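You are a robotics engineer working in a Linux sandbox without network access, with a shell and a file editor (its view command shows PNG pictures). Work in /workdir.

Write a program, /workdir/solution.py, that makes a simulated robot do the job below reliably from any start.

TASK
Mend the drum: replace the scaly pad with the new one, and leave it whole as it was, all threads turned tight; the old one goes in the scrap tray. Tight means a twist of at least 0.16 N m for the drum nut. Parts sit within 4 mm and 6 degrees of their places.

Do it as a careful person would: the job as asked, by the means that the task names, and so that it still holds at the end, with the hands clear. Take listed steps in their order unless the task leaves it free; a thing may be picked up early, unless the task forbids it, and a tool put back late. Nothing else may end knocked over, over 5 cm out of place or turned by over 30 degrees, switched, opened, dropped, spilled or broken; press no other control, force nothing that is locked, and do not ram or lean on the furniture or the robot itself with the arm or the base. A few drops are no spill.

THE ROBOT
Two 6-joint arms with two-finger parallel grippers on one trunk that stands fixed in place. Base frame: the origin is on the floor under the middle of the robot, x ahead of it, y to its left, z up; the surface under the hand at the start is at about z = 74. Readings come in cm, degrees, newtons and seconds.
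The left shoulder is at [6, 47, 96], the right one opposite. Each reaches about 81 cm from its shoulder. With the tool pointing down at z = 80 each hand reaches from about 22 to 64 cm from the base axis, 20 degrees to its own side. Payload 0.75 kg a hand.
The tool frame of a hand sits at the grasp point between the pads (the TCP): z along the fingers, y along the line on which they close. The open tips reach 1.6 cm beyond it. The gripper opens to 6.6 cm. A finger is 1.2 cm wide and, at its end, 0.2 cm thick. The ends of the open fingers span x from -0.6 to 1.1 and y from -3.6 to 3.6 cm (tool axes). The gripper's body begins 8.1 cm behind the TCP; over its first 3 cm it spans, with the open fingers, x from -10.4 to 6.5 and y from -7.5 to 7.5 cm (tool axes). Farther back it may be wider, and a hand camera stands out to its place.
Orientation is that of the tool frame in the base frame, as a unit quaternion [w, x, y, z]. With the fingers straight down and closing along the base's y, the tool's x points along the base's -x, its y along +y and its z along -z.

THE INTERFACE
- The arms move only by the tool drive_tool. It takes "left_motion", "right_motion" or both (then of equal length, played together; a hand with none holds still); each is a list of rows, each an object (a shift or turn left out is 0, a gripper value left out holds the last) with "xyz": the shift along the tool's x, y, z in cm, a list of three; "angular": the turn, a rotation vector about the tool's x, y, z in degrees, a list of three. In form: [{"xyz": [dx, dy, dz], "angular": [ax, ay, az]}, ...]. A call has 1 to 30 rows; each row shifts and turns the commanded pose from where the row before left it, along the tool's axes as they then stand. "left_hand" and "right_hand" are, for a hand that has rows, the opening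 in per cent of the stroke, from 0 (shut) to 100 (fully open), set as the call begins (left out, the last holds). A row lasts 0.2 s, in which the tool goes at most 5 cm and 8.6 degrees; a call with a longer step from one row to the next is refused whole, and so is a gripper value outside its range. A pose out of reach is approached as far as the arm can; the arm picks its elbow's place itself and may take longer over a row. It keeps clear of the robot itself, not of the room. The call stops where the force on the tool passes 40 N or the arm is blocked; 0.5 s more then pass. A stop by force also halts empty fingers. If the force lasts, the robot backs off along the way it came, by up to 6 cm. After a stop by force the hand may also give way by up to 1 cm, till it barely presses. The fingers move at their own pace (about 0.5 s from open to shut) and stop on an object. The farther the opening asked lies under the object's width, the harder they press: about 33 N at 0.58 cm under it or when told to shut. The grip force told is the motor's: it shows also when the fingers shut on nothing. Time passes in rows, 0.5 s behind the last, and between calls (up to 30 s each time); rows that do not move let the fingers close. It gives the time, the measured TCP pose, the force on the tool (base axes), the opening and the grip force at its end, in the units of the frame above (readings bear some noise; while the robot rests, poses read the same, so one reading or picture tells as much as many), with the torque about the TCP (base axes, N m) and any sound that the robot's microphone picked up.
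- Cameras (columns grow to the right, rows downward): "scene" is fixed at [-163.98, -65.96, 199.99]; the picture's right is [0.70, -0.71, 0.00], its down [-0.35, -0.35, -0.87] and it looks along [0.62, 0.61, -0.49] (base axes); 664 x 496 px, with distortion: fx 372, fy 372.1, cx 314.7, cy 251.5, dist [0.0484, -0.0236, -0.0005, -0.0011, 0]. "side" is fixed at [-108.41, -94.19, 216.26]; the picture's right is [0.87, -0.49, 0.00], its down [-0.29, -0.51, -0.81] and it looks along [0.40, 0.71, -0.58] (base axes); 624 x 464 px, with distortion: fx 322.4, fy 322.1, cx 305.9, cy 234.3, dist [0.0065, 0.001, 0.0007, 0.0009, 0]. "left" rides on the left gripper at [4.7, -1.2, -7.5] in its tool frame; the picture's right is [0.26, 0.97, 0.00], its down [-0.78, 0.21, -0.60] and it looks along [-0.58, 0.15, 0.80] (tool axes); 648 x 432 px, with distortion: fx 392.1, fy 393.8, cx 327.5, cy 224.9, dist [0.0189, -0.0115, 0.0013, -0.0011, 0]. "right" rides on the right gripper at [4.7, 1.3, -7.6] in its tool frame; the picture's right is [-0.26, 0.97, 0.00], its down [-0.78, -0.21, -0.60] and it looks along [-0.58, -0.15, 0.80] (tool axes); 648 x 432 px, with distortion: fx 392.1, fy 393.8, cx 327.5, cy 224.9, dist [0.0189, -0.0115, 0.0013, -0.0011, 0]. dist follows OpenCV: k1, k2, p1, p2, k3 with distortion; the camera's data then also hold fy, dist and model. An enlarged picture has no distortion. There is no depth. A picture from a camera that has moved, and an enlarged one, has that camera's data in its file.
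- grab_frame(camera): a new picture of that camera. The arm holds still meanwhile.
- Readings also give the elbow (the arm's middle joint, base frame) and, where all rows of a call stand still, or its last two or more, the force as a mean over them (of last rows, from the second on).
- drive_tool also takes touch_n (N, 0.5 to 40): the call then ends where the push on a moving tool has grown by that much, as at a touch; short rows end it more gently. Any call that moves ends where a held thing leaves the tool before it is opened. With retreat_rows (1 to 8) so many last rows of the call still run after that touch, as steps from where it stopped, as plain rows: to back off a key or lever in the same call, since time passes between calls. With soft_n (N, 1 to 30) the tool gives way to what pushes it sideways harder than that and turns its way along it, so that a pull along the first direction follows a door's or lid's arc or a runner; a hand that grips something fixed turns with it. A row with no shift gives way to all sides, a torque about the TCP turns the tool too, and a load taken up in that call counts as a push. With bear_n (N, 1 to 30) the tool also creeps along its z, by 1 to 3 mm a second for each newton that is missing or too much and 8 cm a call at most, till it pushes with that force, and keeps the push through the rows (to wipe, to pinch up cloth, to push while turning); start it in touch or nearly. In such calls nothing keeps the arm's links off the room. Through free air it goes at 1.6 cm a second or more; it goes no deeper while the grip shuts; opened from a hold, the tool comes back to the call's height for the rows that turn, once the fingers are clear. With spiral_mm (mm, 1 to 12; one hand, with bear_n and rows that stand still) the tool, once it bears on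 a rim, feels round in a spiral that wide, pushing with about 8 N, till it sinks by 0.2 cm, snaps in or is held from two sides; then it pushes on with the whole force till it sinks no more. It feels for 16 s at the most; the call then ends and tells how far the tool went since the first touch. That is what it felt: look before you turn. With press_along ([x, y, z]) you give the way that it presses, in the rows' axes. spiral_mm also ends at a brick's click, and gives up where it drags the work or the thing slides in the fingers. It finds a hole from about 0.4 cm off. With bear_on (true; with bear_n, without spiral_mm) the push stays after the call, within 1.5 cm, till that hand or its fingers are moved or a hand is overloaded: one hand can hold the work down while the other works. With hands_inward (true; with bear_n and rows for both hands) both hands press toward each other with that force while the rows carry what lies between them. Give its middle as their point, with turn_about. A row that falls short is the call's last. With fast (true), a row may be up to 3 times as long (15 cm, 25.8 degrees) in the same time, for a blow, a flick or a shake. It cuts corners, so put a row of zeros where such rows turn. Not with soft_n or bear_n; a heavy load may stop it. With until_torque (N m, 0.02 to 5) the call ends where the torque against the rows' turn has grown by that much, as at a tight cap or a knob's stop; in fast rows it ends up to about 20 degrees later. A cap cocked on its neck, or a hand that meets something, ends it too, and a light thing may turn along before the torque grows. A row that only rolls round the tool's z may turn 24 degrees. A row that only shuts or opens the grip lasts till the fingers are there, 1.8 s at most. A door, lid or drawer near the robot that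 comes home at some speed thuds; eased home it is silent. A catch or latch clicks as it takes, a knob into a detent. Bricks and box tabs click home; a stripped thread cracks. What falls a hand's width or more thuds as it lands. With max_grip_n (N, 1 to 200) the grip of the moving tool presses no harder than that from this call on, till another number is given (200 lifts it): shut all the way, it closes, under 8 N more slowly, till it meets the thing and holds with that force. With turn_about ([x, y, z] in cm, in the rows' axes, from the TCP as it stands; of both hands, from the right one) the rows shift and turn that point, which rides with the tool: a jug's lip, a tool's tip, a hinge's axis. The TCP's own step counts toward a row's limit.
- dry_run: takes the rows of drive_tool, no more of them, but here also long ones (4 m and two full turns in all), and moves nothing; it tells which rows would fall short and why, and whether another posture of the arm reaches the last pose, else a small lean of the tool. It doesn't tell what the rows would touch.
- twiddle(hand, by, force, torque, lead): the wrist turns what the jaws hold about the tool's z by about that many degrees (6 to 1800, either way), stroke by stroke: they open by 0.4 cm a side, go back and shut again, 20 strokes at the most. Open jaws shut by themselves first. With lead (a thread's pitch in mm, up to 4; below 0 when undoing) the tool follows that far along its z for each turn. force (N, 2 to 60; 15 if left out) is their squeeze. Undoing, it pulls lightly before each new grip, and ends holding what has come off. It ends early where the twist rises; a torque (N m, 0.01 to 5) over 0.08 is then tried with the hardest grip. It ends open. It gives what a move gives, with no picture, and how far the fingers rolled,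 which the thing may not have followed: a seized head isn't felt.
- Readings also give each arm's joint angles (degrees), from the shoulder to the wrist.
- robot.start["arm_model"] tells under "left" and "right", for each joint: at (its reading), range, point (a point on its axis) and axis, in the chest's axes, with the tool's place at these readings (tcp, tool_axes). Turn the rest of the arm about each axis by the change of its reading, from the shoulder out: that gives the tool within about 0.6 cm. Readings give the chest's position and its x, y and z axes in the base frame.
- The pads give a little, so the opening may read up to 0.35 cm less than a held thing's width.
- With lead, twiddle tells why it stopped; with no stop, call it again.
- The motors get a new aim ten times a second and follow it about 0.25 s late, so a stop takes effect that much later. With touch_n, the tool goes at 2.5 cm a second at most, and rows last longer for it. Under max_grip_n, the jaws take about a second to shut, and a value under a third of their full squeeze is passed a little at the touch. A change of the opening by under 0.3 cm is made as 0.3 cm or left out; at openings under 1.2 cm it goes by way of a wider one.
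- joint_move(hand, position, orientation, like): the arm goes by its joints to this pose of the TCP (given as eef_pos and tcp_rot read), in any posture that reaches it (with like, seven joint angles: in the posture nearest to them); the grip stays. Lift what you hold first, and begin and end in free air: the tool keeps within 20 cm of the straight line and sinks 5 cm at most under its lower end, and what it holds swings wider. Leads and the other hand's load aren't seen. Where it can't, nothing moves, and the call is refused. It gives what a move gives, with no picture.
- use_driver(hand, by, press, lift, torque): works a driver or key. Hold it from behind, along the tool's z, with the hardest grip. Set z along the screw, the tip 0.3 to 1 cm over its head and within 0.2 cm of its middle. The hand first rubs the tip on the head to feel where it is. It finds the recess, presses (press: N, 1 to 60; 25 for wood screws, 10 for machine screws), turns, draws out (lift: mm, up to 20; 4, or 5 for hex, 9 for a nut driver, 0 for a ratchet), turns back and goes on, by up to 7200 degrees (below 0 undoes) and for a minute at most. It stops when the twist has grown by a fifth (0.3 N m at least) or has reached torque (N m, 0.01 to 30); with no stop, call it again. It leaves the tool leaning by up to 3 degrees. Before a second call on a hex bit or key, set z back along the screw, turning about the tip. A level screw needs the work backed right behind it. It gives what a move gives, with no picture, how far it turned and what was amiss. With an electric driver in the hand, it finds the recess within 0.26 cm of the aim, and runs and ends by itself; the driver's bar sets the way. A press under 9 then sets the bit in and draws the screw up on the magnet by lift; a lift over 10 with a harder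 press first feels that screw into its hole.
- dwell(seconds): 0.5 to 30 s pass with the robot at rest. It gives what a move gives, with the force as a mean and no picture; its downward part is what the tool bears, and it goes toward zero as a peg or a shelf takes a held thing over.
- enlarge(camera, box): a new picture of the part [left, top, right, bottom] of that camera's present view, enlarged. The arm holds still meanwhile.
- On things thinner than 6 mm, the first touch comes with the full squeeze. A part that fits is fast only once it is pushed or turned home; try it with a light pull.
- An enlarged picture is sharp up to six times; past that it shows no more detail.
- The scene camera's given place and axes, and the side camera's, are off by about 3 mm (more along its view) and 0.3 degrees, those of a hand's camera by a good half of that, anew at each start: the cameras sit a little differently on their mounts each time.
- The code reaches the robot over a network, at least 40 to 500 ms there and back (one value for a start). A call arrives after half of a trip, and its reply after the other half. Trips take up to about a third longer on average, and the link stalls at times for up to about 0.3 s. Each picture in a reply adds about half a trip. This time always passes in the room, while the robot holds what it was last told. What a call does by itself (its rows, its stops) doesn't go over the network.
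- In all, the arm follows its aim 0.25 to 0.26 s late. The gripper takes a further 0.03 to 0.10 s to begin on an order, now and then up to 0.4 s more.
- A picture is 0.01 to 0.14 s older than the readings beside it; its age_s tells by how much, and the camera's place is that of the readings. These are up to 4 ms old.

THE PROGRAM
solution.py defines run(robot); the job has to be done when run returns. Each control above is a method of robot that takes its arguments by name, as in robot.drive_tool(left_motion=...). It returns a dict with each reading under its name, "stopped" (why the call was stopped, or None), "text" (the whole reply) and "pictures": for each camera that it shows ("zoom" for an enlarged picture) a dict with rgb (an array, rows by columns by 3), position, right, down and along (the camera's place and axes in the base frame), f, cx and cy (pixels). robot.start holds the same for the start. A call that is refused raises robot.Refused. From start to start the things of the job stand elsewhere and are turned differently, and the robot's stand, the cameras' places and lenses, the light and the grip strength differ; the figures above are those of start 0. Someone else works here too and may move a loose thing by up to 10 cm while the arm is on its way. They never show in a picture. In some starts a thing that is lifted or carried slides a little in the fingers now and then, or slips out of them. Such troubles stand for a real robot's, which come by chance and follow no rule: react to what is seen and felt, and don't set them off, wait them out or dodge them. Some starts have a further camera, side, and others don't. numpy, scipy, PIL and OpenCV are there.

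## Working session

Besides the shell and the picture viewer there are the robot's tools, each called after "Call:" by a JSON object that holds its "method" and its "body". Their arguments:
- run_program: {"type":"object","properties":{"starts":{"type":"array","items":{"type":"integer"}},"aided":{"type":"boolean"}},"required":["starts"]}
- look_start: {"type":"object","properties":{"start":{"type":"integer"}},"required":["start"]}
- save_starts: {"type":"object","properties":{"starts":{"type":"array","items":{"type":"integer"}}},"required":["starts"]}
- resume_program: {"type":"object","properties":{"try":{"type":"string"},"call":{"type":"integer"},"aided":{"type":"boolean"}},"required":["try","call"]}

Start 0 reads:
clock: 0.0
left_eef_pos: [27.94, 7.53, 108.29]
left_tcp_rot: [-0.005, 0.003, 1.0, 0.01]
left_ft_force: [0.1, 0.0, 0.6]
left_wrist_torque: [0.0, -0.04, -0.02]
left_opening: 6.61
left_grip_force: 0.0
left_joint angles: [60.9, 20.9, 0.0, 56.9, 0.0, 103.5, 60.6]
left_elbow: [13.9, 32.8, 121.88]
right_eef_pos: [30.66, -17.56, 108.38]
right_tcp_rot: [-0.006, -0.002, 1.0, -0.007]
right_ft_force: [-0.8, 0.1, 0.1]
right_wrist_torque: [-0.02, 0.0, -0.03]
right_opening: 6.61
right_grip_force: 0.1
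right_joint angles: [50.0, 5.8, 0.0, 78.3, 0.1, 97.1, 49.8]
right_elbow: [11.7, -40.12, 125.18]
chest position: [0.0, 0.01, 96.0]
chest axes: [[1.0, 0.0, 0.0], [0.0, 1.0, 0.0], [0.0, 0.0, 1.0]]
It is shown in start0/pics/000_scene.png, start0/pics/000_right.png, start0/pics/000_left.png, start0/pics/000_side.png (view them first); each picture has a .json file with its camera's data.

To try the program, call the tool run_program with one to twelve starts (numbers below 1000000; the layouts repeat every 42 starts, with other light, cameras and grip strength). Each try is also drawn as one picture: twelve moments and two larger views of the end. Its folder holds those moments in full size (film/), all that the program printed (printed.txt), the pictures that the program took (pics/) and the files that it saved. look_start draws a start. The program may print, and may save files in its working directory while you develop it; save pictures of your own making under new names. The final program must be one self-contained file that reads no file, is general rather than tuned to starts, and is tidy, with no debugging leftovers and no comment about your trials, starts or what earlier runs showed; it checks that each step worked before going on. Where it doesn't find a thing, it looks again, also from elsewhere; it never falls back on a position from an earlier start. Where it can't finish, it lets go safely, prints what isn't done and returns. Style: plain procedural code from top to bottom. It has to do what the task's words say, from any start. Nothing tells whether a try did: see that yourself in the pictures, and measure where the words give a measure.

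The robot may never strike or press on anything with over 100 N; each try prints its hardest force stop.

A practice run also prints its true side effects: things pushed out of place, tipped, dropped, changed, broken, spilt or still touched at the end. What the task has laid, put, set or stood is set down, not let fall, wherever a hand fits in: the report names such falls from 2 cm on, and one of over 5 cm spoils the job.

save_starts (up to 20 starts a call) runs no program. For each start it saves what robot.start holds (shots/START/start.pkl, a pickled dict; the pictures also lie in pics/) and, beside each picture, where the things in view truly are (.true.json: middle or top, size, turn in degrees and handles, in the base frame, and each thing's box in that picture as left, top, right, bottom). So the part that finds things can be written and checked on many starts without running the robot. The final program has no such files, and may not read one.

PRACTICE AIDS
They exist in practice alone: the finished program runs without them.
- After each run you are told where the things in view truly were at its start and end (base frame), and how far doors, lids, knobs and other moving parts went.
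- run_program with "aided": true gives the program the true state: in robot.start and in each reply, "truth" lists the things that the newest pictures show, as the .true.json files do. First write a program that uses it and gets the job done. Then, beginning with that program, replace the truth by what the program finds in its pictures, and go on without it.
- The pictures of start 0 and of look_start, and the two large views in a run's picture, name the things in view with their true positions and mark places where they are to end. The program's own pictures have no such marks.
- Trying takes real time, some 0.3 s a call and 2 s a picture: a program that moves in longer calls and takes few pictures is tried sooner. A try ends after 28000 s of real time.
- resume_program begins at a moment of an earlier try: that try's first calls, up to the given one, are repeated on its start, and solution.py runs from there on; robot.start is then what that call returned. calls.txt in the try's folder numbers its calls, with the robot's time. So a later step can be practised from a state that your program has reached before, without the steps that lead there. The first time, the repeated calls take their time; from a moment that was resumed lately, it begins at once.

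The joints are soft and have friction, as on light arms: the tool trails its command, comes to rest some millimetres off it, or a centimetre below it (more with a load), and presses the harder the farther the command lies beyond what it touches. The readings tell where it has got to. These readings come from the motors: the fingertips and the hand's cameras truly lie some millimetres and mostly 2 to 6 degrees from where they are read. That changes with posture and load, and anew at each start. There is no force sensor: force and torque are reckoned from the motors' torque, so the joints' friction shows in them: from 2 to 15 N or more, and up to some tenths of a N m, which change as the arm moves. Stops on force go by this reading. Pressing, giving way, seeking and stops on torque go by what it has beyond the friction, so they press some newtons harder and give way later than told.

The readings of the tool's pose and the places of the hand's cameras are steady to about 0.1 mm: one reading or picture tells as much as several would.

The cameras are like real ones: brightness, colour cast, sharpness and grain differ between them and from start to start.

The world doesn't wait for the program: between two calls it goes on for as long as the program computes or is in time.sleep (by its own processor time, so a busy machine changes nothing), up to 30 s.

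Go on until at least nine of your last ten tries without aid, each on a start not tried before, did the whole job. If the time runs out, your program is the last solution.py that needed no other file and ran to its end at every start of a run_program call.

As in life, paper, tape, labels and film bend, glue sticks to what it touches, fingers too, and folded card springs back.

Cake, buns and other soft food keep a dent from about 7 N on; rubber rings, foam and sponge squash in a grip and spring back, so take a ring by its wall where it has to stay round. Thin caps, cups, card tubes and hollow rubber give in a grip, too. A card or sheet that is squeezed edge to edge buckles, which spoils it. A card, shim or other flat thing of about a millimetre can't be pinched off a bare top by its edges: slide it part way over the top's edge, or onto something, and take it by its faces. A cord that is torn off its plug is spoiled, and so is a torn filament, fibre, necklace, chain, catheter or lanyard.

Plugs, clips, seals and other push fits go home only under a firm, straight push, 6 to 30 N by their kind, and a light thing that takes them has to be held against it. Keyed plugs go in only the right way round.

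```bash
cd /workdir; ls -laR . | head -50; cat start0/pics/*.json | head -150; nproc; python3 -c "import cv2, scipy, numpy; print(cv2.__version__, scipy.__version__, numpy.__version__)"
```

```text
.:
total 16
drwxr-xr-x  4 agent agent 4096 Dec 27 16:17 .
drwxr-xr-x 22 root  root  4096 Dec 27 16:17 ..
drwxr-xr-x  2 agent agent 4096 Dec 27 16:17 pics
drwxr-xr-x  3 agent agent 4096 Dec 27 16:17 start0

./pics:
total 8
drwxr-xr-x 2 agent agent 4096 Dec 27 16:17 .
drwxr-xr-x 4 agent agent 4096 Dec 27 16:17 ..

./start0:
total 12
drwxr-xr-x 3 agent agent 4096 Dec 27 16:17 .
drwxr-xr-x 4 agent agent 4096 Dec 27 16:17 ..
drwxr-xr-x 2 agent agent 4096 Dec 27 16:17 pics

./start0/pics:
total 1328
drwxr-xr-x 2 agent agent   4096 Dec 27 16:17 .
drwxr-xr-x 3 agent agent   4096 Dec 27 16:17 ..
-rw-r--r-- 1 agent agent    272 Jan  1  1970 000_left.json
-rw-r--r-- 1 agent agent 273283 Jan  1  1970 000_left.png
-rw-r--r-- 1 agent agent    276 Jan  1  1970 000_right.json
-rw-r--r-- 1 agent agent 372349 Jan  1  1970 000_right.png
-rw-r--r-- 1 agent agent    278 Jan  1  1970 000_scene.json
-rw-r--r-- 1 agent agent 380281 Jan  1  1970 000_scene.png
-rw-r--r-- 1 agent agent    273 Jan  1  1970 000_side.json
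-rw-r--r-- 1 agent agent 305473 Jan  1  1970 000_side.png
{"position": [23.45, 6.2, 115.92], "right": [-0.2499, 0.968, 0.0216], "down": [0.7834, 0.1891, 0.5919], "along": [0.5689, 0.1648, -0.8056], "f": 392.1, "cx": 327.5, "cy": 224.9, "fy": 393.8, "dist": [0.0189, -0.0115, 0.0013, -0.0011, 0], "model": "radial", "age_s": 0.033}{"position": [25.94, -16.23, 115.92], "right": [0.2539, 0.9671, -0.0172], "down": [0.784, -0.1954, 0.5892], "along": [0.5664, -0.163, -0.8079], "f": 392.1, "cx": 327.5, "cy": 224.9, "fy": 393.8, "dist": [0.0189, -0.0115, 0.0013, -0.0011, 0], "model": "radial", "age_s": 0.026}{"position": [-163.98, -65.96, 199.99], "right": [0.701, -0.7132, 0.0], "down": [-0.3511, -0.3451, -0.8704], "along": [0.6208, 0.6102, -0.4923], "f": 372.0, "cx": 314.7, "cy": 251.5, "fy": 372.1, "dist": [0.0484, -0.0236, -0.0005, -0.0011, 0], "model": "radial", "age_s": 0.097}{"position": [-108.41, -94.19, 216.26], "right": [0.8708, -0.4917, 0.0], "down": [-0.2852, -0.5051, -0.8146], "along": [0.4005, 0.7093, -0.58], "f": 322.4, "cx": 305.9, "cy": 234.3, "fy": 322.1, "dist": [0.0065, 0.001, 0.0007, 0.0009, 0], "model": "radial", "age_s": 0.069}2
4.12.0 1.16.1 2.3.5
```

View /workdir/start0/pics/000_scene.png

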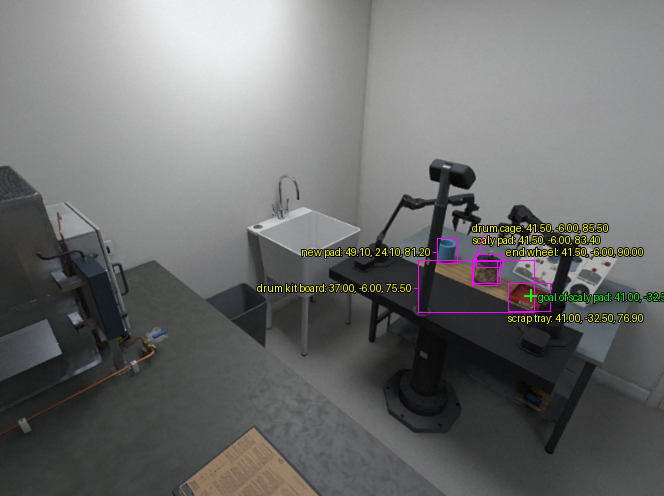

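View /workdir/start0/pics/000_right.png

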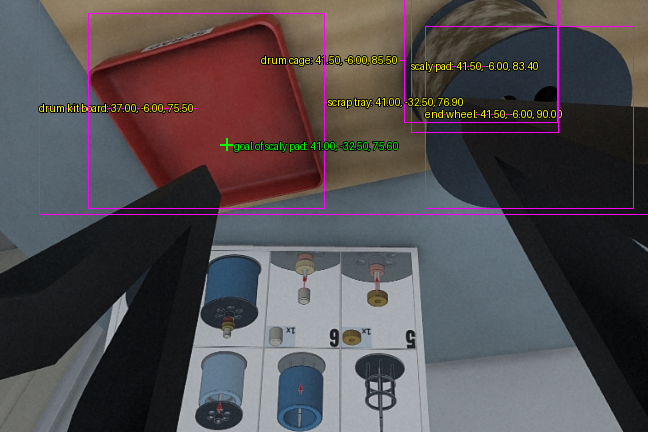

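View /workdir/start0/pics/000_left.png

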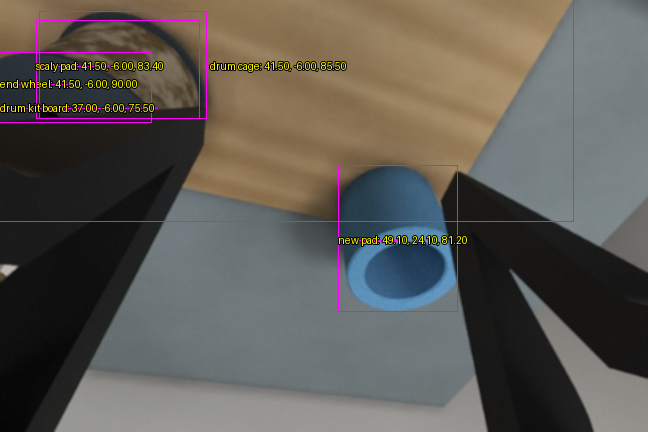

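View /workdir/start0/pics/000_side.png

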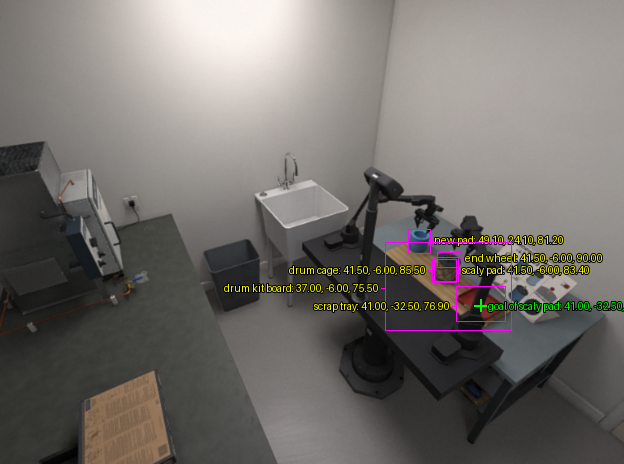

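Call:
{"method": "save_starts", "body": {"starts": [0,1,2,3,4,5,6,7,8,9,10,11,12,13,14,15,16,17,18,19]}}

```text
shots/0: start.pkl, pics/000_scene.true.json, pics/000_right.true.json, pics/000_left.true.json, pics/000_side.true.json
shots/1: start.pkl, pics/000_scene.true.json, pics/000_right.true.json, pics/000_left.true.json, pics/000_side.true.json
shots/2: start.pkl, pics/000_scene.true.json, pics/000_right.true.json, pics/000_left.true.json, pics/000_side.true.json
shots/3: start.pkl, pics/000_scene.true.json, pics/000_right.true.json, pics/000_left.true.json, pics/000_side.true.json
shots/4: start.pkl, pics/000_scene.true.json, pics/000_right.true.json, pics/000_left.true.json, pics/000_side.true.json
shots/5: start.pkl, pics/000_scene.true.json, pics/000_right.true.json, pics/000_left.true.json, pics/000_side.true.json
shots/6: start.pkl, pics/000_scene.true.json, pics/000_right.true.json, pics/000_left.true.json, pics/000_side.true.json
shots/7: start.pkl, pics/000_scene.true.json, pics/000_right.true.json, pics/000_left.true.json, pics/000_side.true.json
shots/8: start.pkl, pics/000_scene.true.json, pics/000_right.true.json, pics/000_left.true.json, pics/000_side.true.json
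shots/9: start.pkl, pics/000_scene.true.json, pics/000_right.true.json, pics/000_left.true.json, pics/000_side.true.json
shots/10: start.pkl, pics/000_scene.true.json, pics/000_right.true.json, pics/000_left.true.json, pics/000_side.true.json
shots/11: start.pkl, pics/000_scene.true.json, pics/000_right.true.json, pics/000_left.true.json, pics/000_side.true.json
shots/12: start.pkl, pics/000_scene.true.json, pics/000_right.true.json, pics/000_left.true.json, pics/000_side.true.json
shots/13: start.pkl, pics/000_scene.true.json, pics/000_right.true.json, pics/000_left.true.json, pics/000_side.true.json
shots/14: start.pkl, pics/000_scene.true.json, pics/000_right.true.json, pics/000_left.true.json, pics/000_side.true.json
shots/15: start.pkl, pics/000_scene.true.json, pics/000_right.true.json, pics/000_left.true.json, pics/000_side.true.json
shots/16: start.pkl, pics/000_scene.true.json, pics/000_right.true.json, pics/000_left.true.json, pics/000_side.true.json
shots/17: start.pkl, pics/000_scene.true.json, pics/000_right.true.json, pics/000_left.true.json, pics/000_side.true.json
shots/18: start.pkl, pics/000_scene.true.json, pics/000_right.true.json, pics/000_left.true.json, pics/000_side.true.json
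shots/19: start.pkl, pics/000_scene.true.json, pics/000_right.true.json, pics/000_left.true.json, pics/000_side.true.json
```

Call:
{"method": "save_starts", "body": {"starts": [20,21,22,23,24,25,26,27,28,29,30,31,32,33,34,35,36,37,38,39]}}

```text
shots/20: start.pkl, pics/000_scene.true.json, pics/000_right.true.json, pics/000_left.true.json, pics/000_side.true.json
shots/21: start.pkl, pics/000_scene.true.json, pics/000_right.true.json, pics/000_left.true.json, pics/000_side.true.json
shots/22: start.pkl, pics/000_scene.true.json, pics/000_right.true.json, pics/000_left.true.json, pics/000_side.true.json
shots/23: start.pkl, pics/000_scene.true.json, pics/000_right.true.json, pics/000_left.true.json, pics/000_side.true.json
shots/24: start.pkl, pics/000_scene.true.json, pics/000_right.true.json, pics/000_left.true.json, pics/000_side.true.json
shots/25: start.pkl, pics/000_scene.true.json, pics/000_right.true.json, pics/000_left.true.json, pics/000_side.true.json
shots/26: start.pkl, pics/000_scene.true.json, pics/000_right.true.json, pics/000_left.true.json, pics/000_side.true.json
shots/27: start.pkl, pics/000_scene.true.json, pics/000_right.true.json, pics/000_left.true.json, pics/000_side.true.json
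shots/28: start.pkl, pics/000_scene.true.json, pics/000_right.true.json, pics/000_left.true.json, pics/000_side.true.json
shots/29: start.pkl, pics/000_scene.true.json, pics/000_right.true.json, pics/000_left.true.json, pics/000_side.true.json
shots/30: start.pkl, pics/000_scene.true.json, pics/000_right.true.json, pics/000_left.true.json, pics/000_side.true.json
shots/31: start.pkl, pics/000_scene.true.json, pics/000_right.true.json, pics/000_left.true.json, pics/000_side.true.json
shots/32: start.pkl, pics/000_scene.true.json, pics/000_right.true.json, pics/000_left.true.json, pics/000_side.true.json
shots/33: start.pkl, pics/000_scene.true.json, pics/000_right.true.json, pics/000_left.true.json, pics/000_side.true.json
shots/34: start.pkl, pics/000_scene.true.json, pics/000_right.true.json, pics/000_left.true.json, pics/000_side.true.json
shots/35: start.pkl, pics/000_scene.true.json, pics/000_right.true.json, pics/000_left.true.json, pics/000_side.true.json
shots/36: start.pkl, pics/000_scene.true.json, pics/000_right.true.json, pics/000_left.true.json, pics/000_side.true.json
shots/37: start.pkl, pics/000_scene.true.json, pics/000_right.true.json, pics/000_left.true.json, pics/000_side.true.json
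shots/38: start.pkl, pics/000_scene.true.json, pics/000_right.true.json, pics/000_left.true.json, pics/000_side.true.json
shots/39: start.pkl, pics/000_scene.true.json, pics/000_right.true.json, pics/000_left.true.json, pics/000_side.true.json
```

```bash
cd /workdir; ls shots/0 shots/0/pics; cat shots/0/pics/*.true.json; python3 -c "
import pickle
d=pickle.load(open('shots/0/start.pkl','rb'))
for k,v in d.items():
    if k!='pictures': print(k,':',v)
print({k:{a:(b if a!='rgb' else b.shape) for a,b in v.items()} for k,v in d['pictures'].items()})
"
```

```text
shots/0:
pics
start.pkl

shots/0/pics:
000_left.json
000_left.png
000_left.true.json
000_right.json
000_right.png
000_right.true.json
000_scene.json
000_scene.png
000_scene.true.json
000_side.json
000_side.png
000_side.true.json
{"time_s": 0.0, "things": [{"name": "new pad", "centre": [49.1, 24.1, 81.2], "size": [12.4, 12.4, 12.0], "yaw": -151.0, "tilt": 0, "foot_top_z": [75.2, 87.2], "box": [338, 165, 457, 311]}, {"name": "end wheel", "centre": [41.5, -6.0, 90.0], "size": [13.3, 13.3, 2.8], "yaw": -90.0, "tilt": 0, "foot_top_z": [88.6, 91.4], "box": [-10, 52, 151, 122]}, {"name": "scaly pad", "centre": [41.5, -6.0, 83.4], "size": [12.4, 12.4, 12.0], "yaw": -90.0, "tilt": 0, "foot_top_z": [77.4, 89.4], "box": [36, 20, 199, 118]}, {"name": "scrap", "top": [41.0, -32.5, 75.6], "size": [18.4, 17.4], "yaw": -90.0}, {"name": "drum cage", "centre": [41.5, -6.0, 85.5], "size": [13.6, 13.6, 20.2], "yaw": -90.0, "tilt": 0, "foot_top_z": [75.4, 95.6], "box": [39, 11, 206, 118]}, {"name": "drum kit board", "centre": [37.0, -6.0, 75.5], "size": [76.0, 32.0, 3.0], "yaw": -90.0, "tilt": 0, "foot_top_z": [74.0, 77.0], "box": [-10, -2, 573, 221]}, {"name": "scrap tray", "centre": [41.0, -32.5, 76.9], "size": [19.0, 18.0, 3.5],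 "yaw": -90.0, "tilt": 0, "foot_top_z": [75.2, 78.7]}]}{"time_s": 0.0, "things": [{"name": "new pad", "centre": [49.1, 24.1, 81.2], "size": [12.4, 12.4, 12.0], "yaw": -151.0, "tilt": 0, "foot_top_z": [75.2, 87.2]}, {"name": "end wheel", "centre": [41.5, -6.0, 90.0], "size": [13.3, 13.3, 2.8], "yaw": -90.0, "tilt": 0, "foot_top_z": [88.6, 91.4], "box": [425, 26, 633, 208]}, {"name": "scaly pad", "centre": [41.5, -6.0, 83.4], "size": [12.4, 12.4, 12.0], "yaw": -90.0, "tilt": 0, "foot_top_z": [77.4, 89.4], "box": [411, -2, 558, 132]}, {"name": "scrap", "top": [41.0, -32.5, 75.6], "size": [18.4, 17.4], "yaw": -90.0}, {"name": "drum cage", "centre": [41.5, -6.0, 85.5], "size": [13.6, 13.6, 20.2], "yaw": -90.0, "tilt": 0, "foot_top_z": [75.4, 95.6], "box": [404, -2, 557, 122]}, {"name": "drum kit board", "centre": [37.0, -6.0, 75.5], "size": [76.0, 32.0, 3.0], "yaw": -90.0, "tilt": 0, "foot_top_z": [74.0, 77.0], "box": [39, -3, 663, 214]}, {"name": "scrap tray", "centre": [41.0, -32.5, 76.9], "size": [19.0, 18.0, 3.5], "yaw": -90.0, "tilt": 0, "foot_top_z": [75.2, 78.7], "box": [88, 13, 324, 208]}]}{"time_s": 0.0, "things": [{"name": "new pad", "centre": [49.1, 24.1, 81.2], "size": [12.4, 12.4, 12.0], "yaw": -151.0, "tilt": 0, "foot_top_z": [75.2, 87.2], "box": [437, 238, 457, 263]}, {"name": "end wheel", "centre": [41.5, -6.0, 90.0], "size": [13.3, 13.3, 2.8], "yaw": -90.0, "tilt": 0, "foot_top_z": [88.6, 91.4], "box": [476, 254, 502, 267]}, {"name": "scaly pad", "centre": [41.5, -6.0, 83.4], "size": [12.4, 12.4, 12.0], "yaw": -90.0, "tilt": 0, "foot_top_z": [77.4, 89.4], "box": [473, 261, 500, 283]}, {"name": "scrap", "top": [41.0, -32.5, 75.6], "size": [18.4, 17.4], "yaw": -90.0}, {"name": "drum cage", "centre": [41.5, -6.0, 85.5], "size": [13.6, 13.6, 20.2], "yaw": -90.0,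 "tilt": 0, "foot_top_z": [75.4, 95.6], "box": [472, 261, 497, 285]}, {"name": "drum kit board", "centre": [37.0, -6.0, 75.5], "size": [76.0, 32.0, 3.0], "yaw": -90.0, "tilt": 0, "foot_top_z": [74.0, 77.0], "box": [418, 260, 534, 312]}, {"name": "scrap tray", "centre": [41.0, -32.5, 76.9], "size": [19.0, 18.0, 3.5], "yaw": -90.0, "tilt": 0, "foot_top_z": [75.2, 78.7], "box": [508, 283, 550, 311]}]}{"time_s": 0.0, "things": [{"name": "new pad", "centre": [49.1, 24.1, 81.2], "size": [12.4, 12.4, 12.0], "yaw": -151.0, "tilt": 0, "foot_top_z": [75.2, 87.2], "box": [408, 229, 430, 253]}, {"name": "end wheel", "centre": [41.5, -6.0, 90.0], "size": [13.3, 13.3, 2.8], "yaw": -90.0, "tilt": 0, "foot_top_z": [88.6, 91.4], "box": [437, 252, 461, 267]}, {"name": "scaly pad", "centre": [41.5, -6.0, 83.4], "size": [12.4, 12.4, 12.0], "yaw": -90.0, "tilt": 0, "foot_top_z": [77.4, 89.4], "box": [434, 257, 458, 281]}, {"name": "scrap", "top": [41.0, -32.5, 75.6], "size": [18.4, 17.4], "yaw": -90.0}, {"name": "drum cage", "centre": [41.5, -6.0, 85.5], "size": [13.6, 13.6, 20.2], "yaw": -90.0, "tilt": 0, "foot_top_z": [75.4, 95.6], "box": [432, 259, 456, 282]}, {"name": "drum kit board", "centre": [37.0, -6.0, 75.5], "size": [76.0, 32.0, 3.0], "yaw": -90.0, "tilt": 0, "foot_top_z": [74.0, 77.0], "box": [385, 242, 511, 330]}, {"name": "scrap tray", "centre": [41.0, -32.5, 76.9], "size": [19.0, 18.0, 3.5], "yaw": -90.0, "tilt": 0, "foot_top_z": [75.2, 78.7], "box": [456, 286, 505, 321]}]}stopped : None
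text : clock: 0.0
left_eef_pos: [27.94, 7.53, 108.29]
left_tcp_rot: [-0.005, 0.003, 1.0, 0.01]
left_ft_force: [0.1, 0.0, 0.6]
left_wrist_torque: [0.0, -0.04, -0.02]
left_opening: 6.61
left_grip_force: 0.0
left_joint angles: [60.9, 20.9, 0.0, 56.9, 0.0, 103.5, 60.6]
left_elbow: [13.9, 32.8, 121.88]
right_eef_pos: [30.66, -17.56, 108.38]
right_tcp_rot: [-0.006, -0.002, 1.0, -0.007]
right_ft_force: [-0.8, 0.1, 0.1]
right_wrist_torque: [-0.02, 0.0, -0.03]
right_opening: 6.61
right_grip_force: 0.1
right_joint angles: [50.0, 5.8, 0.0, 78.3, 0.1, 97.1, 49.8]
right_elbow: [11.7, -40.12, 125.18]
chest position: [0.0, 0.01, 96.0]
chest axes: [[1.0, 0.0, 0.0], [0.0, 1.0, 0.0], [0.0, 0.0, 1.0]]
clock : 0.0
left_eef_pos : [27.94, 7.53, 108.29]
left_tcp_rot : [-0.005, 0.003, 1.0, 0.01]
left_ft_force : [0.1, 0.0, 0.6]
left_wrist_torque : [0.0, -0.04, -0.02]
left_opening : 6.61
left_grip_force : 0.0
left_joint angles : [60.9, 20.9, 0.0, 56.9, 0.0, 103.5, 60.6]
left_elbow : [13.9, 32.8, 121.88]
right_eef_pos : [30.66, -17.56, 108.38]
right_tcp_rot : [-0.006, -0.002, 1.0, -0.007]
right_ft_force : [-0.8, 0.1, 0.1]
right_wrist_torque : [-0.02, 0.0, -0.03]
right_opening : 6.61
right_grip_force : 0.1
right_joint angles : [50.0, 5.8, 0.0, 78.3, 0.1, 97.1, 49.8]
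right_elbow : [11.7, -40.12, 125.18]
chest position : [0.0, 0.01, 96.0]
chest axes : [[1.0, 0.0, 0.0], [0.0, 1.0, 0.0], [0.0, 0.0, 1.0]]
arm_model : {'left': {'at': [60.93, 20.92, 0.0, 56.87, 0.02, 103.47, 60.61], 'range': [[-175.0, 175.0], [-104.0, 70.0], [0.0, 0.0], [2.0, 178.0], [-175.0, 175.0], [-105.0, 126.0], [-175.0, 175.0]], 'point': [[6.0, 47.0, -4.8], [6.0, 47.0, 0.0], [6.0, 47.0, 0.0], [13.91, 32.78, 25.9], [23.41, 15.69, 30.12], [28.15, 7.15, 32.24], [28.04, 7.35, 21.77]], 'axis': [[0.0, 0.0, -1.0], [0.874, 0.4859, 0.0], [0.0, 0.0, 0.0], [0.874, 0.4859, 0.0], [-0.4749, 0.8543, -0.2114], [0.8741, 0.4858, -0.0004], [0.0111, -0.0191, 0.9998]], 'slides': [False, False, False, False, False, False, False], 'tcp': [27.94, 7.53, 12.27], 'tool_axes': [[-0.9999, 0.0049, 0.0104], [0.0051, 0.9998, 0.0191], [-0.0103, 0.0191, -0.9998]]}, 'right': {'at': [50.05, 5.78, 0.0, 78.27, 0.06, 97.08, 49.82], 'range': [[-175.0, 175.0], [-104.0, 70.0], [0.0, 0.0], [2.0, 178.0], [-175.0, 175.0], [-105.0, 126.0], [-175.0, 175.0]], 'point': [[6.0, -47.0, -4.81], [6.0, -47.0, 0.0], [6.0, -47.0, 0.0], [11.75, -40.14, 29.25], [24.52, -24.89, 31.32], [30.91, -17.27, 32.36], [30.77, -17.42, 21.88]], 'axis': [[0.0, 0.0, 1.0], [-0.7666, 0.6422, 0.0], [0.0, 0.0, 0.0], [-0.7666, 0.6422, 0.0], [0.6387, 0.7624, 0.1036], [-0.7666, 0.6421, 0.0011], [-0.0135, -0.0144, -0.9998]], 'slides': [False, False, False, False, False, False, False], 'tcp': [30.65, -17.56, 12.38], 'tool_axes': [[-0.9999, -0.0032, 0.0127], [-0.0033, 0.9999, -0.0144], [-0.0127, -0.0144, -0.9998]]}}
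{'scene': {'position': array([-163.98,  -65.96,  199.99]), 'right': array([ 0.701 , -0.7132,  0.    ]), 'down': array([-0.3511, -0.3451, -0.8704]), 'along': array([ 0.6208,  0.6102, -0.4923]), 'f': 372.0, 'cx': 314.7, 'cy': 251.5, 'fy': 372.1, 'dist': array([ 0.0484, -0.0236, -0.0005, -0.0011,  0.    ]), 'model': 'radial', 'age_s': 0.097, 'rgb': (496, 664, 3)}, 'right': {'position': array([ 25.94, -16.23, 115.92]), 'right': array([ 0.2539,  0.9671, -0.0172]), 'down': array([ 0.784 , -0.1954,  0.5892]), 'along': array([ 0.5664, -0.163 , -0.8079]), 'f': 392.1, 'cx': 327.5, 'cy': 224.9, 'fy': 393.8, 'dist': array([ 0.0189, -0.0115,  0.0013, -0.0011,  0.    ]), 'model': 'radial', 'age_s': 0.026, 'rgb': (432, 648, 3)}, 'left': {'position': array([ 23.45,   6.2 , 115.92]), 'right': array([-0.2499,  0.968 ,  0.0216]), 'down': array([0.7834, 0.1891, 0.5919]), 'along': array([ 0.5689,  0.1648, -0.8056]), 'f': 392.1, 'cx': 327.5, 'cy': 224.9, 'fy': 393.8, 'dist': array([ 0.0189, -0.0115,  0.0013, -0.0011,  0.    ]), 'model': 'radial', 'age_s': 0.033, 'rgb': (432, 648, 3)}, 'side': {'position': array([-108.41,  -94.19,  216.26]), 'right': array([ 0.8708, -0.4917,  0.    ]), 'down': array([-0.2852, -0.5051, -0.8146]), 'along': array([ 0.4005,  0.7093, -0.58  ]), 'f': 322.4, 'cx': 305.9, 'cy': 234.3, 'fy': 322.1, 'dist': array([0.0065, 0.001 , 0.0007, 0.0009, 0.    ]), 'model': 'radial', 'age_s': 0.069, 'rgb': (464, 624, 3)}}
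```

```bash
cd /workdir; cat > /tmp/sum.py <<'E'
import json,pickle,glob,os
import numpy as np
for s in range(40):
    d=pickle.load(open(f'shots/{s}/start.pkl','rb'))
    th={}
    for f in glob.glob(f'shots/{s}/pics/*.true.json'):
        for t in json.load(open(f))['things']:
            th[t['name']]=t
    print(s, list(d['pictures']), d['left_eef_pos'], d['right_eef_pos'], d['chest position'])
    print('   ', ' | '.join(f"{n}:{t.get('centre')} {t['size']} {t['yaw']}" for n,t in sorted(th.items()) if n!='scrap'))
E
python3 /tmp/sum.py | cut -c1-520 | head -42
```

```text
0 ['scene', 'right', 'left', 'side'] [27.94, 7.53, 108.29] [30.66, -17.56, 108.38] [0.0, 0.01, 96.0]
    drum cage:[41.5, -6.0, 85.5] [13.6, 13.6, 20.2] -90.0 | drum kit board:[37.0, -6.0, 75.5] [76.0, 32.0, 3.0] -90.0 | end wheel:[41.5, -6.0, 90.0] [13.3, 13.3, 2.8] -90.0 | new pad:[49.1, 24.1, 81.2] [12.4, 12.4, 12.0] -151.0 | scaly pad:[41.5, -6.0, 83.4] [12.4, 12.4, 12.0] -90.0 | scrap tray:[41.0, -32.5, 76.9] [19.0, 18.0, 3.5] -90.0
1 ['scene', 'right', 'left', 'side'] [27.89, 7.91, 108.27] [31.13, -16.76, 112.24] [0.01, 0.01, 96.01]
    axle bush:[36.5, -6.0, 95.0] [1.7, 1.7, 1.9] -90.0 | drum cage:[36.5, -6.0, 85.5] [13.6, 13.6, 20.2] -90.0 | drum kit board:[32.0, -6.0, 75.5] [76.0, 32.0, 3.0] -90.0 | drum nut:[36.5, -6.0, 93.1] [3.0, 3.0, 1.4] -90.0 | end wheel:[36.5, -6.0, 90.0] [13.3, 13.3, 2.8] -90.0 | new pad:[35.4, 11.8, 81.2] [12.4, 12.4, 12.0] -90.0 | scaly pad:[36.5, -6.0, 83.4] [12.4, 12.4, 12.0] -90.0 | scrap tray:[36.0, -32.5, 76.9] [19.0, 18.0, 3.5] -90.0 | thrust collar:[36.5, -6.0, 91.9] [2.2, 2.2, 1.0] -90.0
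2 ['scene', 'right', 'left', 'side'] [28.58, 4.34, 108.15] [34.68, -23.37, 108.42] [-0.0, -0.0, 96.01]
    axle bush:[36.5, -6.0, 95.0] [1.7, 1.7, 1.9] -90.0 | drum cage:[36.5, -6.0, 85.5] [13.6, 13.6, 20.2] -90.0 | drum kit board:[32.0, -6.0, 75.5] [76.0, 32.0, 3.0] -90.0 | drum leaflet:[66.0, -36.0, 87.3] [42.0, 19.3, 26.5] -99.0 | drum nut:[36.5, -6.0, 93.1] [3.0, 3.0, 1.4] -90.0 | end wheel:[36.5, -6.0, 90.0] [13.3, 13.3, 2.8] -90.0 | new pad:[31.6, 13.1, 81.2] [12.4, 12.4, 12.0] -7.0 | scaly pad:[36.5, -6.0, 83.4] [12.4, 12.4, 12.0] -90.0 | scrap tray:[36.0, -32.5, 76.9] [19.0, 18.0, 3.5] -90.0 | thrust collar:
3 ['scene', 'right', 'left', 'side'] [31.1, 17.06, 108.33] [27.85, -7.59, 108.22] [0.02, 0.01, 95.99]
    axle bush:[41.5, 4.0, 95.0] [1.7, 1.7, 1.9] -90.0 | drum cage:[41.5, 4.0, 85.5] [13.6, 13.6, 20.2] -90.0 | drum kit board:[37.0, 4.0, 75.5] [76.0, 32.0, 3.0] -90.0 | drum nut:[41.5, 4.0, 93.1] [3.0, 3.0, 1.4] -90.0 | end wheel:[41.5, 4.0, 90.0] [13.3, 13.3, 2.8] -90.0 | new pad:[41.5, 21.0, 81.2] [12.4, 12.4, 12.0] -139.0 | scaly pad:[41.5, 4.0, 83.4] [12.4, 12.4, 12.0] -90.0 | scrap tray:[41.0, -22.5, 76.9] [19.0, 18.0, 3.5] -90.0 | thrust collar:[41.5, 4.0, 91.9] [2.2, 2.2, 1.0] -90.0
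4 ['scene', 'right', 'left', 'side'] [30.16, 18.66, 108.38] [27.69, -8.29, 111.43] [0.01, 0.01, 96.02]
    axle bush:[36.5, 4.0, 95.0] [1.7, 1.7, 1.9] -90.0 | drum cage:[36.5, 4.0, 85.5] [13.6, 13.6, 20.2] -90.0 | drum kit board:[32.0, 4.0, 75.5] [76.0, 32.0, 3.0] -90.0 | drum nut:[36.5, 4.0, 93.1] [3.0, 3.0, 1.4] -90.0 | end wheel:[36.5, 4.0, 90.0] [13.3, 13.3, 2.8] -90.0 | new pad:[39.0, 31.8, 81.2] [12.4, 12.4, 12.0] 137.0 | scaly pad:[36.5, 4.0, 83.4] [12.4, 12.4, 12.0] -90.0 | scrap tray:[36.0, -22.5, 76.9] [19.0, 18.0, 3.5] -90.0 | thrust collar:[36.5, 4.0, 91.9] [2.2, 2.2, 1.0] -90.0
5 ['scene', 'right', 'left', 'side'] [26.26, 12.39, 108.33] [26.27, -12.17, 108.36] [-0.0, -0.01, 96.0]
    drum cage:[36.5, -1.0, 85.5] [13.6, 13.6, 20.2] -90.0 | drum kit board:[32.0, -1.0, 75.5] [76.0, 32.0, 3.0] -90.0 | end wheel:[36.5, -1.0, 90.0] [13.3, 13.3, 2.8] -90.0 | new pad:[37.8, 19.9, 81.2] [12.4, 12.4, 12.0] -21.0 | scaly pad:[36.5, -1.0, 83.4] [12.4, 12.4, 12.0] -90.0 | scrap tray:[36.0, -27.5, 76.9] [19.0, 18.0, 3.5] -90.0
6 ['scene', 'right', 'left', 'side'] [27.12, 10.12, 112.29] [30.92, -17.2, 108.42] [0.01, 0.01, 95.99]
    axle bush:[36.5, -1.0, 95.0] [1.7, 1.7, 1.9] -90.0 | drum cage:[36.5, -1.0, 85.5] [13.6, 13.6, 20.2] -90.0 | drum kit board:[32.0, -1.0, 75.5] [76.0, 32.0, 3.0] -90.0 | drum nut:[36.5, -1.0, 93.1] [3.0, 3.0, 1.4] -90.0 | end wheel:[36.5, -1.0, 90.0] [13.3, 13.3, 2.8] -90.0 | new pad:[44.2, 25.9, 81.2] [12.4, 12.4, 12.0] 71.0 | scaly pad:[36.5, -1.0, 83.4] [12.4, 12.4, 12.0] -90.0 | scrap tray:[36.0, -27.5, 76.9] [19.0, 18.0, 3.5] -90.0 | thrust collar:[36.5, -1.0, 91.9] [2.2, 2.2, 1.0] -90.0
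7 ['scene', 'right', 'left', 'side'] [26.5, 11.71, 112.38] [27.41, -9.07, 110.35] [0.0, -0.0, 96.0]
    axle bush:[41.5, 4.0, 95.0] [1.7, 1.7, 1.9] -90.0 | drum cage:[41.5, 4.0, 85.5] [13.6, 13.6, 20.2] -90.0 | drum kit board:[37.0, 4.0, 75.5] [76.0, 32.0, 3.0] -90.0 | drum nut:[41.5, 4.0, 93.1] [3.0, 3.0, 1.4] -90.0 | end wheel:[41.5, 4.0, 90.0] [13.3, 13.3, 2.8] -90.0 | new pad:[35.6, 22.2, 81.2] [12.4, 12.4, 12.0] 77.0 | scaly pad:[41.5, 4.0, 83.4] [12.4, 12.4, 12.0] -90.0 | scrap tray:[41.0, -22.5, 76.9] [19.0, 18.0, 3.5] -90.0 | thrust collar:[41.5, 4.0, 91.9] [2.2, 2.2, 1.0] -90.0
8 ['scene', 'right', 'left', 'side'] [30.37, 18.3, 110.53] [26.87, -10.61, 108.37] [-0.0, -0.0, 96.0]
    drum cage:[41.5, 4.0, 85.5] [13.6, 13.6, 20.2] -90.0 | drum kit board:[37.0, 4.0, 75.5] [76.0, 32.0, 3.0] -90.0 | end wheel:[41.5, 4.0, 90.0] [13.3, 13.3, 2.8] -90.0 | new pad:[47.4, 37.5, 81.2] [12.4, 12.4, 12.0] -123.0 | scaly pad:[41.5, 4.0, 83.4] [12.4, 12.4, 12.0] -90.0 | scrap tray:[41.0, -22.5, 76.9] [19.0, 18.0, 3.5] -90.0
9 ['scene', 'right', 'left', 'side'] [26.48, 11.86, 108.34] [27.22, -9.68, 108.27] [-0.02, -0.0, 96.0]
    axle bush:[36.5, -1.0, 95.0] [1.7, 1.7, 1.9] -90.0 | drum cage:[36.5, -1.0, 85.5] [13.6, 13.6, 20.2] -90.0 | drum kit board:[32.0, -1.0, 75.5] [76.0, 32.0, 3.0] -90.0 | drum nut:[36.5, -1.0, 93.1] [3.0, 3.0, 1.4] -90.0 | end wheel:[36.5, -1.0, 90.0] [13.3, 13.3, 2.8] -90.0 | new pad:[41.8, 25.8, 81.2] [12.4, 12.4, 12.0] -63.0 | scaly pad:[36.5, -1.0, 83.4] [12.4, 12.4, 12.0] -90.0 | scrap tray:[36.0, -27.5, 76.9] [19.0, 18.0, 3.5] -90.0 | thrust collar:[36.5, -1.0, 91.9] [2.2, 2.2, 1.0] -90.0
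10 ['scene', 'right', 'left', 'side'] [30.28, 18.33, 108.42] [27.76, -7.97, 110.38] [-0.0, 0.0, 95.99]
    drum cage:[41.5, 4.0, 85.5] [13.6, 13.6, 20.2] -90.0 | drum kit board:[37.0, 4.0, 75.5] [76.0, 32.0, 3.0] -90.0 | end wheel:[41.5, 4.0, 90.0] [13.3, 13.3, 2.8] -90.0 | new pad:[38.6, 21.9, 81.2] [12.4, 12.4, 12.0] 40.0 | scaly pad:[41.5, 4.0, 83.4] [12.4, 12.4, 12.0] -90.0 | scrap tray:[41.0, -22.5, 76.9] [19.0, 18.0, 3.5] -90.0
11 ['scene', 'right', 'left', 'side'] [26.37, 12.09, 113.02] [31.01, -17.07, 108.46] [0.01, -0.0, 95.99]
    axle bush:[36.5, -1.0, 95.0] [1.7, 1.7, 1.9] -90.0 | drum cage:[36.5, -1.0, 85.5] [13.6, 13.6, 20.2] -90.0 | drum kit board:[32.0, -1.0, 75.5] [76.0, 32.0, 3.0] -90.0 | drum leaflet:[65.3, -27.1, 87.3] [42.0, 19.3, 26.5] -84.0 | drum nut:[36.5, -1.0, 93.1] [3.0, 3.0, 1.4] -90.0 | end wheel:[36.5, -1.0, 90.0] [13.3, 13.3, 2.8] -90.0 | new pad:[38.8, 20.0, 81.2] [12.4, 12.4, 12.0] -168.0 | scaly pad:[36.5, -1.0, 83.4] [12.4, 12.4, 12.0] -90.0 | scrap tray:[36.0, -27.5, 76.9] [19.0, 18.0, 3.5] -90.0 | thrust colla
12 ['scene', 'right', 'left', 'side'] [30.26, 18.49, 112.97] [27.07, -10.14, 108.34] [-0.0, 0.01, 96.0]
    axle bush:[41.5, 4.0, 95.0] [1.7, 1.7, 1.9] -90.0 | drum cage:[41.5, 4.0, 85.5] [13.6, 13.6, 20.2] -90.0 | drum kit board:[37.0, 4.0, 75.5] [76.0, 32.0, 3.0] -90.0 | drum nut:[41.5, 4.0, 93.1] [3.0, 3.0, 1.4] -90.0 | end wheel:[41.5, 4.0, 90.0] [13.3, 13.3, 2.8] -90.0 | new pad:[44.6, 23.4, 81.2] [12.4, 12.4, 12.0] 95.0 | scaly pad:[41.5, 4.0, 83.4] [12.4, 12.4, 12.0] -90.0 | scrap tray:[41.0, -22.5, 76.9] [19.0, 18.0, 3.5] -90.0 | thrust collar:[41.5, 4.0, 91.9] [2.2, 2.2, 1.0] -90.0
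13 ['scene', 'right', 'left', 'side'] [26.17, 12.65, 112.06] [26.77, -10.99, 108.33] [0.0, 0.01, 96.0]
    drum cage:[36.5, -1.0, 85.5] [13.6, 13.6, 20.2] -90.0 | drum kit board:[32.0, -1.0, 75.5] [76.0, 32.0, 3.0] -90.0 | end wheel:[36.5, -1.0, 90.0] [13.3, 13.3, 2.8] -90.0 | new pad:[42.0, 28.0, 81.2] [12.4, 12.4, 12.0] -136.0 | scaly pad:[36.5, -1.0, 83.4] [12.4, 12.4, 12.0] -90.0 | scrap tray:[36.0, -27.5, 76.9] [19.0, 18.0, 3.5] -90.0
14 ['scene', 'right', 'left', 'side'] [26.0, 12.85, 111.85] [27.55, -8.71, 110.45] [-0.0, 0.01, 95.98]
    axle bush:[36.5, 4.0, 95.0] [1.7, 1.7, 1.9] -90.0 | drum cage:[36.5, 4.0, 85.5] [13.6, 13.6, 20.2] -90.0 | drum kit board:[32.0, 4.0, 75.5] [76.0, 32.0, 3.0] -90.0 | drum nut:[36.5, 4.0, 93.1] [3.0, 3.0, 1.4] -90.0 | end wheel:[36.5, 4.0, 90.0] [13.3, 13.3, 2.8] -90.0 | new pad:[44.4, 28.6, 81.2] [12.4, 12.4, 12.0] -110.0 | scaly pad:[36.5, 4.0, 83.4] [12.4, 12.4, 12.0] -90.0 | scrap tray:[36.0, -22.5, 76.9] [19.0, 18.0, 3.5] -90.0
15 ['scene', 'right', 'left', 'side'] [28.13, 6.99, 108.24] [25.65, -13.37, 111.4] [0.02, 0.02, 96.01]
    axle bush:[36.5, -6.0, 95.0] [1.7, 1.7, 1.9] -90.0 | drum cage:[36.5, -6.0, 85.5] [13.6, 13.6, 20.2] -90.0 | drum kit board:[32.0, -6.0, 75.5] [76.0, 32.0, 3.0] -90.0 | drum nut:[36.5, -6.0, 93.1] [3.0, 3.0, 1.4] -90.0 | end wheel:[36.5, -6.0, 90.0] [13.3, 13.3, 2.8] -90.0 | new pad:[36.2, 29.2, 81.2] [12.4, 12.4, 12.0] -141.0 | scaly pad:[36.5, -6.0, 83.4] [12.4, 12.4, 12.0] -90.0 | scrap tray:[36.0, -32.5, 76.9] [19.0, 18.0, 3.5] -90.0 | thrust collar:[36.5, -6.0, 91.9] [2.2, 2.2, 1.0] -90.0
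16 ['scene', 'right', 'left', 'side'] [27.92, 7.62, 108.29] [26.71, -11.07, 108.33] [-0.01, -0.01, 96.02]
    drum cage:[36.5, -1.0, 85.5] [13.6, 13.6, 20.2] -90.0 | drum kit board:[32.0, -1.0, 75.5] [76.0, 32.0, 3.0] -90.0 | end wheel:[36.5, -1.0, 90.0] [13.3, 13.3, 2.8] -90.0 | new pad:[39.0, 17.4, 81.2] [12.4, 12.4, 12.0] -60.0 | scaly pad:[36.5, -1.0, 83.4] [12.4, 12.4, 12.0] -90.0 | scrap tray:[36.0, -27.5, 76.9] [19.0, 18.0, 3.5] -90.0
17 ['scene', 'right', 'left', 'side'] [27.47, 9.08, 108.32] [26.32, -11.96, 110.92] [-0.0, 0.0, 96.01]
    axle bush:[41.5, -6.0, 95.0] [1.7, 1.7, 1.9] -90.0 | drum cage:[41.5, -6.0, 85.5] [13.6, 13.6, 20.2] -90.0 | drum kit board:[37.0, -6.0, 75.5] [76.0, 32.0, 3.0] -90.0 | drum nut:[41.5, -6.0, 93.1] [3.0, 3.0, 1.4] -90.0 | end wheel:[41.5, -6.0, 90.0] [13.3, 13.3, 2.8] -90.0 | new pad:[43.5, 27.9, 81.2] [12.4, 12.4, 12.0] -29.0 | scaly pad:[41.5, -6.0, 83.4] [12.4, 12.4, 12.0] -90.0 | scrap tray:[41.0, -32.5, 76.9] [19.0, 18.0, 3.5] -90.0 | thrust collar:[41.5, -6.0, 91.9] [2.2, 2.2, 1.0] -90.0
18 ['scene', 'right', 'left', 'side'] [27.0, 10.66, 108.28] [27.91, -7.32, 111.34] [-0.0, 0.03, 96.01]
    axle bush:[41.5, 4.0, 95.0] [1.7, 1.7, 1.9] -90.0 | drum cage:[41.5, 4.0, 85.5] [13.6, 13.6, 20.2] -90.0 | drum kit board:[37.0, 4.0, 75.5] [76.0, 32.0, 3.0] -90.0 | drum nut:[41.5, 4.0, 93.1] [3.0, 3.0, 1.4] -90.0 | end wheel:[41.5, 4.0, 90.0] [13.3, 13.3, 2.8] -90.0 | new pad:[42.1, 20.1, 81.2] [12.4, 12.4, 12.0] -167.0 | scaly pad:[41.5, 4.0, 83.4] [12.4, 12.4, 12.0] -90.0 | scrap tray:[41.0, -22.5, 76.9] [19.0, 18.0, 3.5] -90.0 | thrust collar:[41.5, 4.0, 91.9] [2.2, 2.2, 1.0] -90.0
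19 ['scene', 'right', 'left', 'side'] [26.49, 11.75, 108.32] [27.18, -9.94, 112.31] [0.01, -0.02, 96.02]
    axle bush:[41.5, 4.0, 95.0] [1.7, 1.7, 1.9] -90.0 | drum cage:[41.5, 4.0, 85.5] [13.6, 13.6, 20.2] -90.0 | drum kit board:[37.0, 4.0, 75.5] [76.0, 32.0, 3.0] -90.0 | drum nut:[41.5, 4.0, 93.1] [3.0, 3.0, 1.4] -90.0 | end wheel:[41.5, 4.0, 90.0] [13.3, 13.3, 2.8] -90.0 | new pad:[36.6, 24.3, 81.2] [12.4, 12.4, 12.0] 63.0 | scaly pad:[41.5, 4.0, 83.4] [12.4, 12.4, 12.0] -90.0 | scrap tray:[41.0, -22.5, 76.9] [19.0, 18.0, 3.5] -90.0 | thrust collar:[41.5, 4.0, 91.9] [2.2, 2.2, 1.0] -90.0
20 ['scene', 'right', 'left', 'side'] [27.8, 8.02, 108.24] [34.88, -23.0, 108.35] [-0.01, 0.01, 96.0]
    axle bush:[41.5, -6.0, 95.0] [1.7, 1.7, 1.9] -90.0 | drum cage:[41.5, -6.0, 85.5] [13.6, 13.6, 20.2] -90.0 | drum kit board:[37.0, -6.0, 75.5] [76.0, 32.0, 3.0] -90.0 | drum nut:[41.5, -6.0, 93.1] [3.0, 3.0, 1.4] -90.0 | end wheel:[41.5, -6.0, 90.0] [13.3, 13.3, 2.8] -90.0 | new pad:[50.2, 13.1, 81.2] [12.4, 12.4, 12.0] -76.0 | scaly pad:[41.5, -6.0, 83.4] [12.4, 12.4, 12.0] -90.0 | scrap tray:[41.0, -32.5, 76.9] [19.0, 18.0, 3.5] -90.0 | thrust collar:[41.5, -6.0, 91.9] [2.2, 2.2, 1.0] -90.0
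```

```bash
cd /workdir; mkdir -p tmp; cat > /tmp/mont.py <<'E'
import sys
from PIL import Image, ImageDraw
def mont(files,out,cols,scale=1.0,labels=None):
    ims=[Image.open(f).convert('RGB') for f in files]
    w=max(int(i.width*scale) for i in ims);h=max(int(i.height*scale) for i in ims)
    rows=(len(ims)+cols-1)//cols
    M=Image.new('RGB',(w*cols,h*rows))
    for k,i in enumerate(ims):
        j=i.resize((int(i.width*scale),int(i.height*scale)),Image.LANCZOS)
        ImageDraw.Draw(j).text((3,3),labels[k] if labels else '/'.join(files[k].split('/')[-3:]),fill=(255,255,0))
        M.paste(j,((k%cols)*w,(k//cols)*h))
    M.save(out)
if __name__=='__main__':
    mont(sys.argv[4:],sys.argv[1],int(sys.argv[2]),float(sys.argv[3]))
E
cp /tmp/mont.py mont.py; python3 mont.py tmp/m.png 4 0.75 $(for s in 0 1 2 3 4 5 6 7; do echo shots/$s/pics/000_right.png shots/$s/pics/000_left.png; done)
```

```text
(no output)
```

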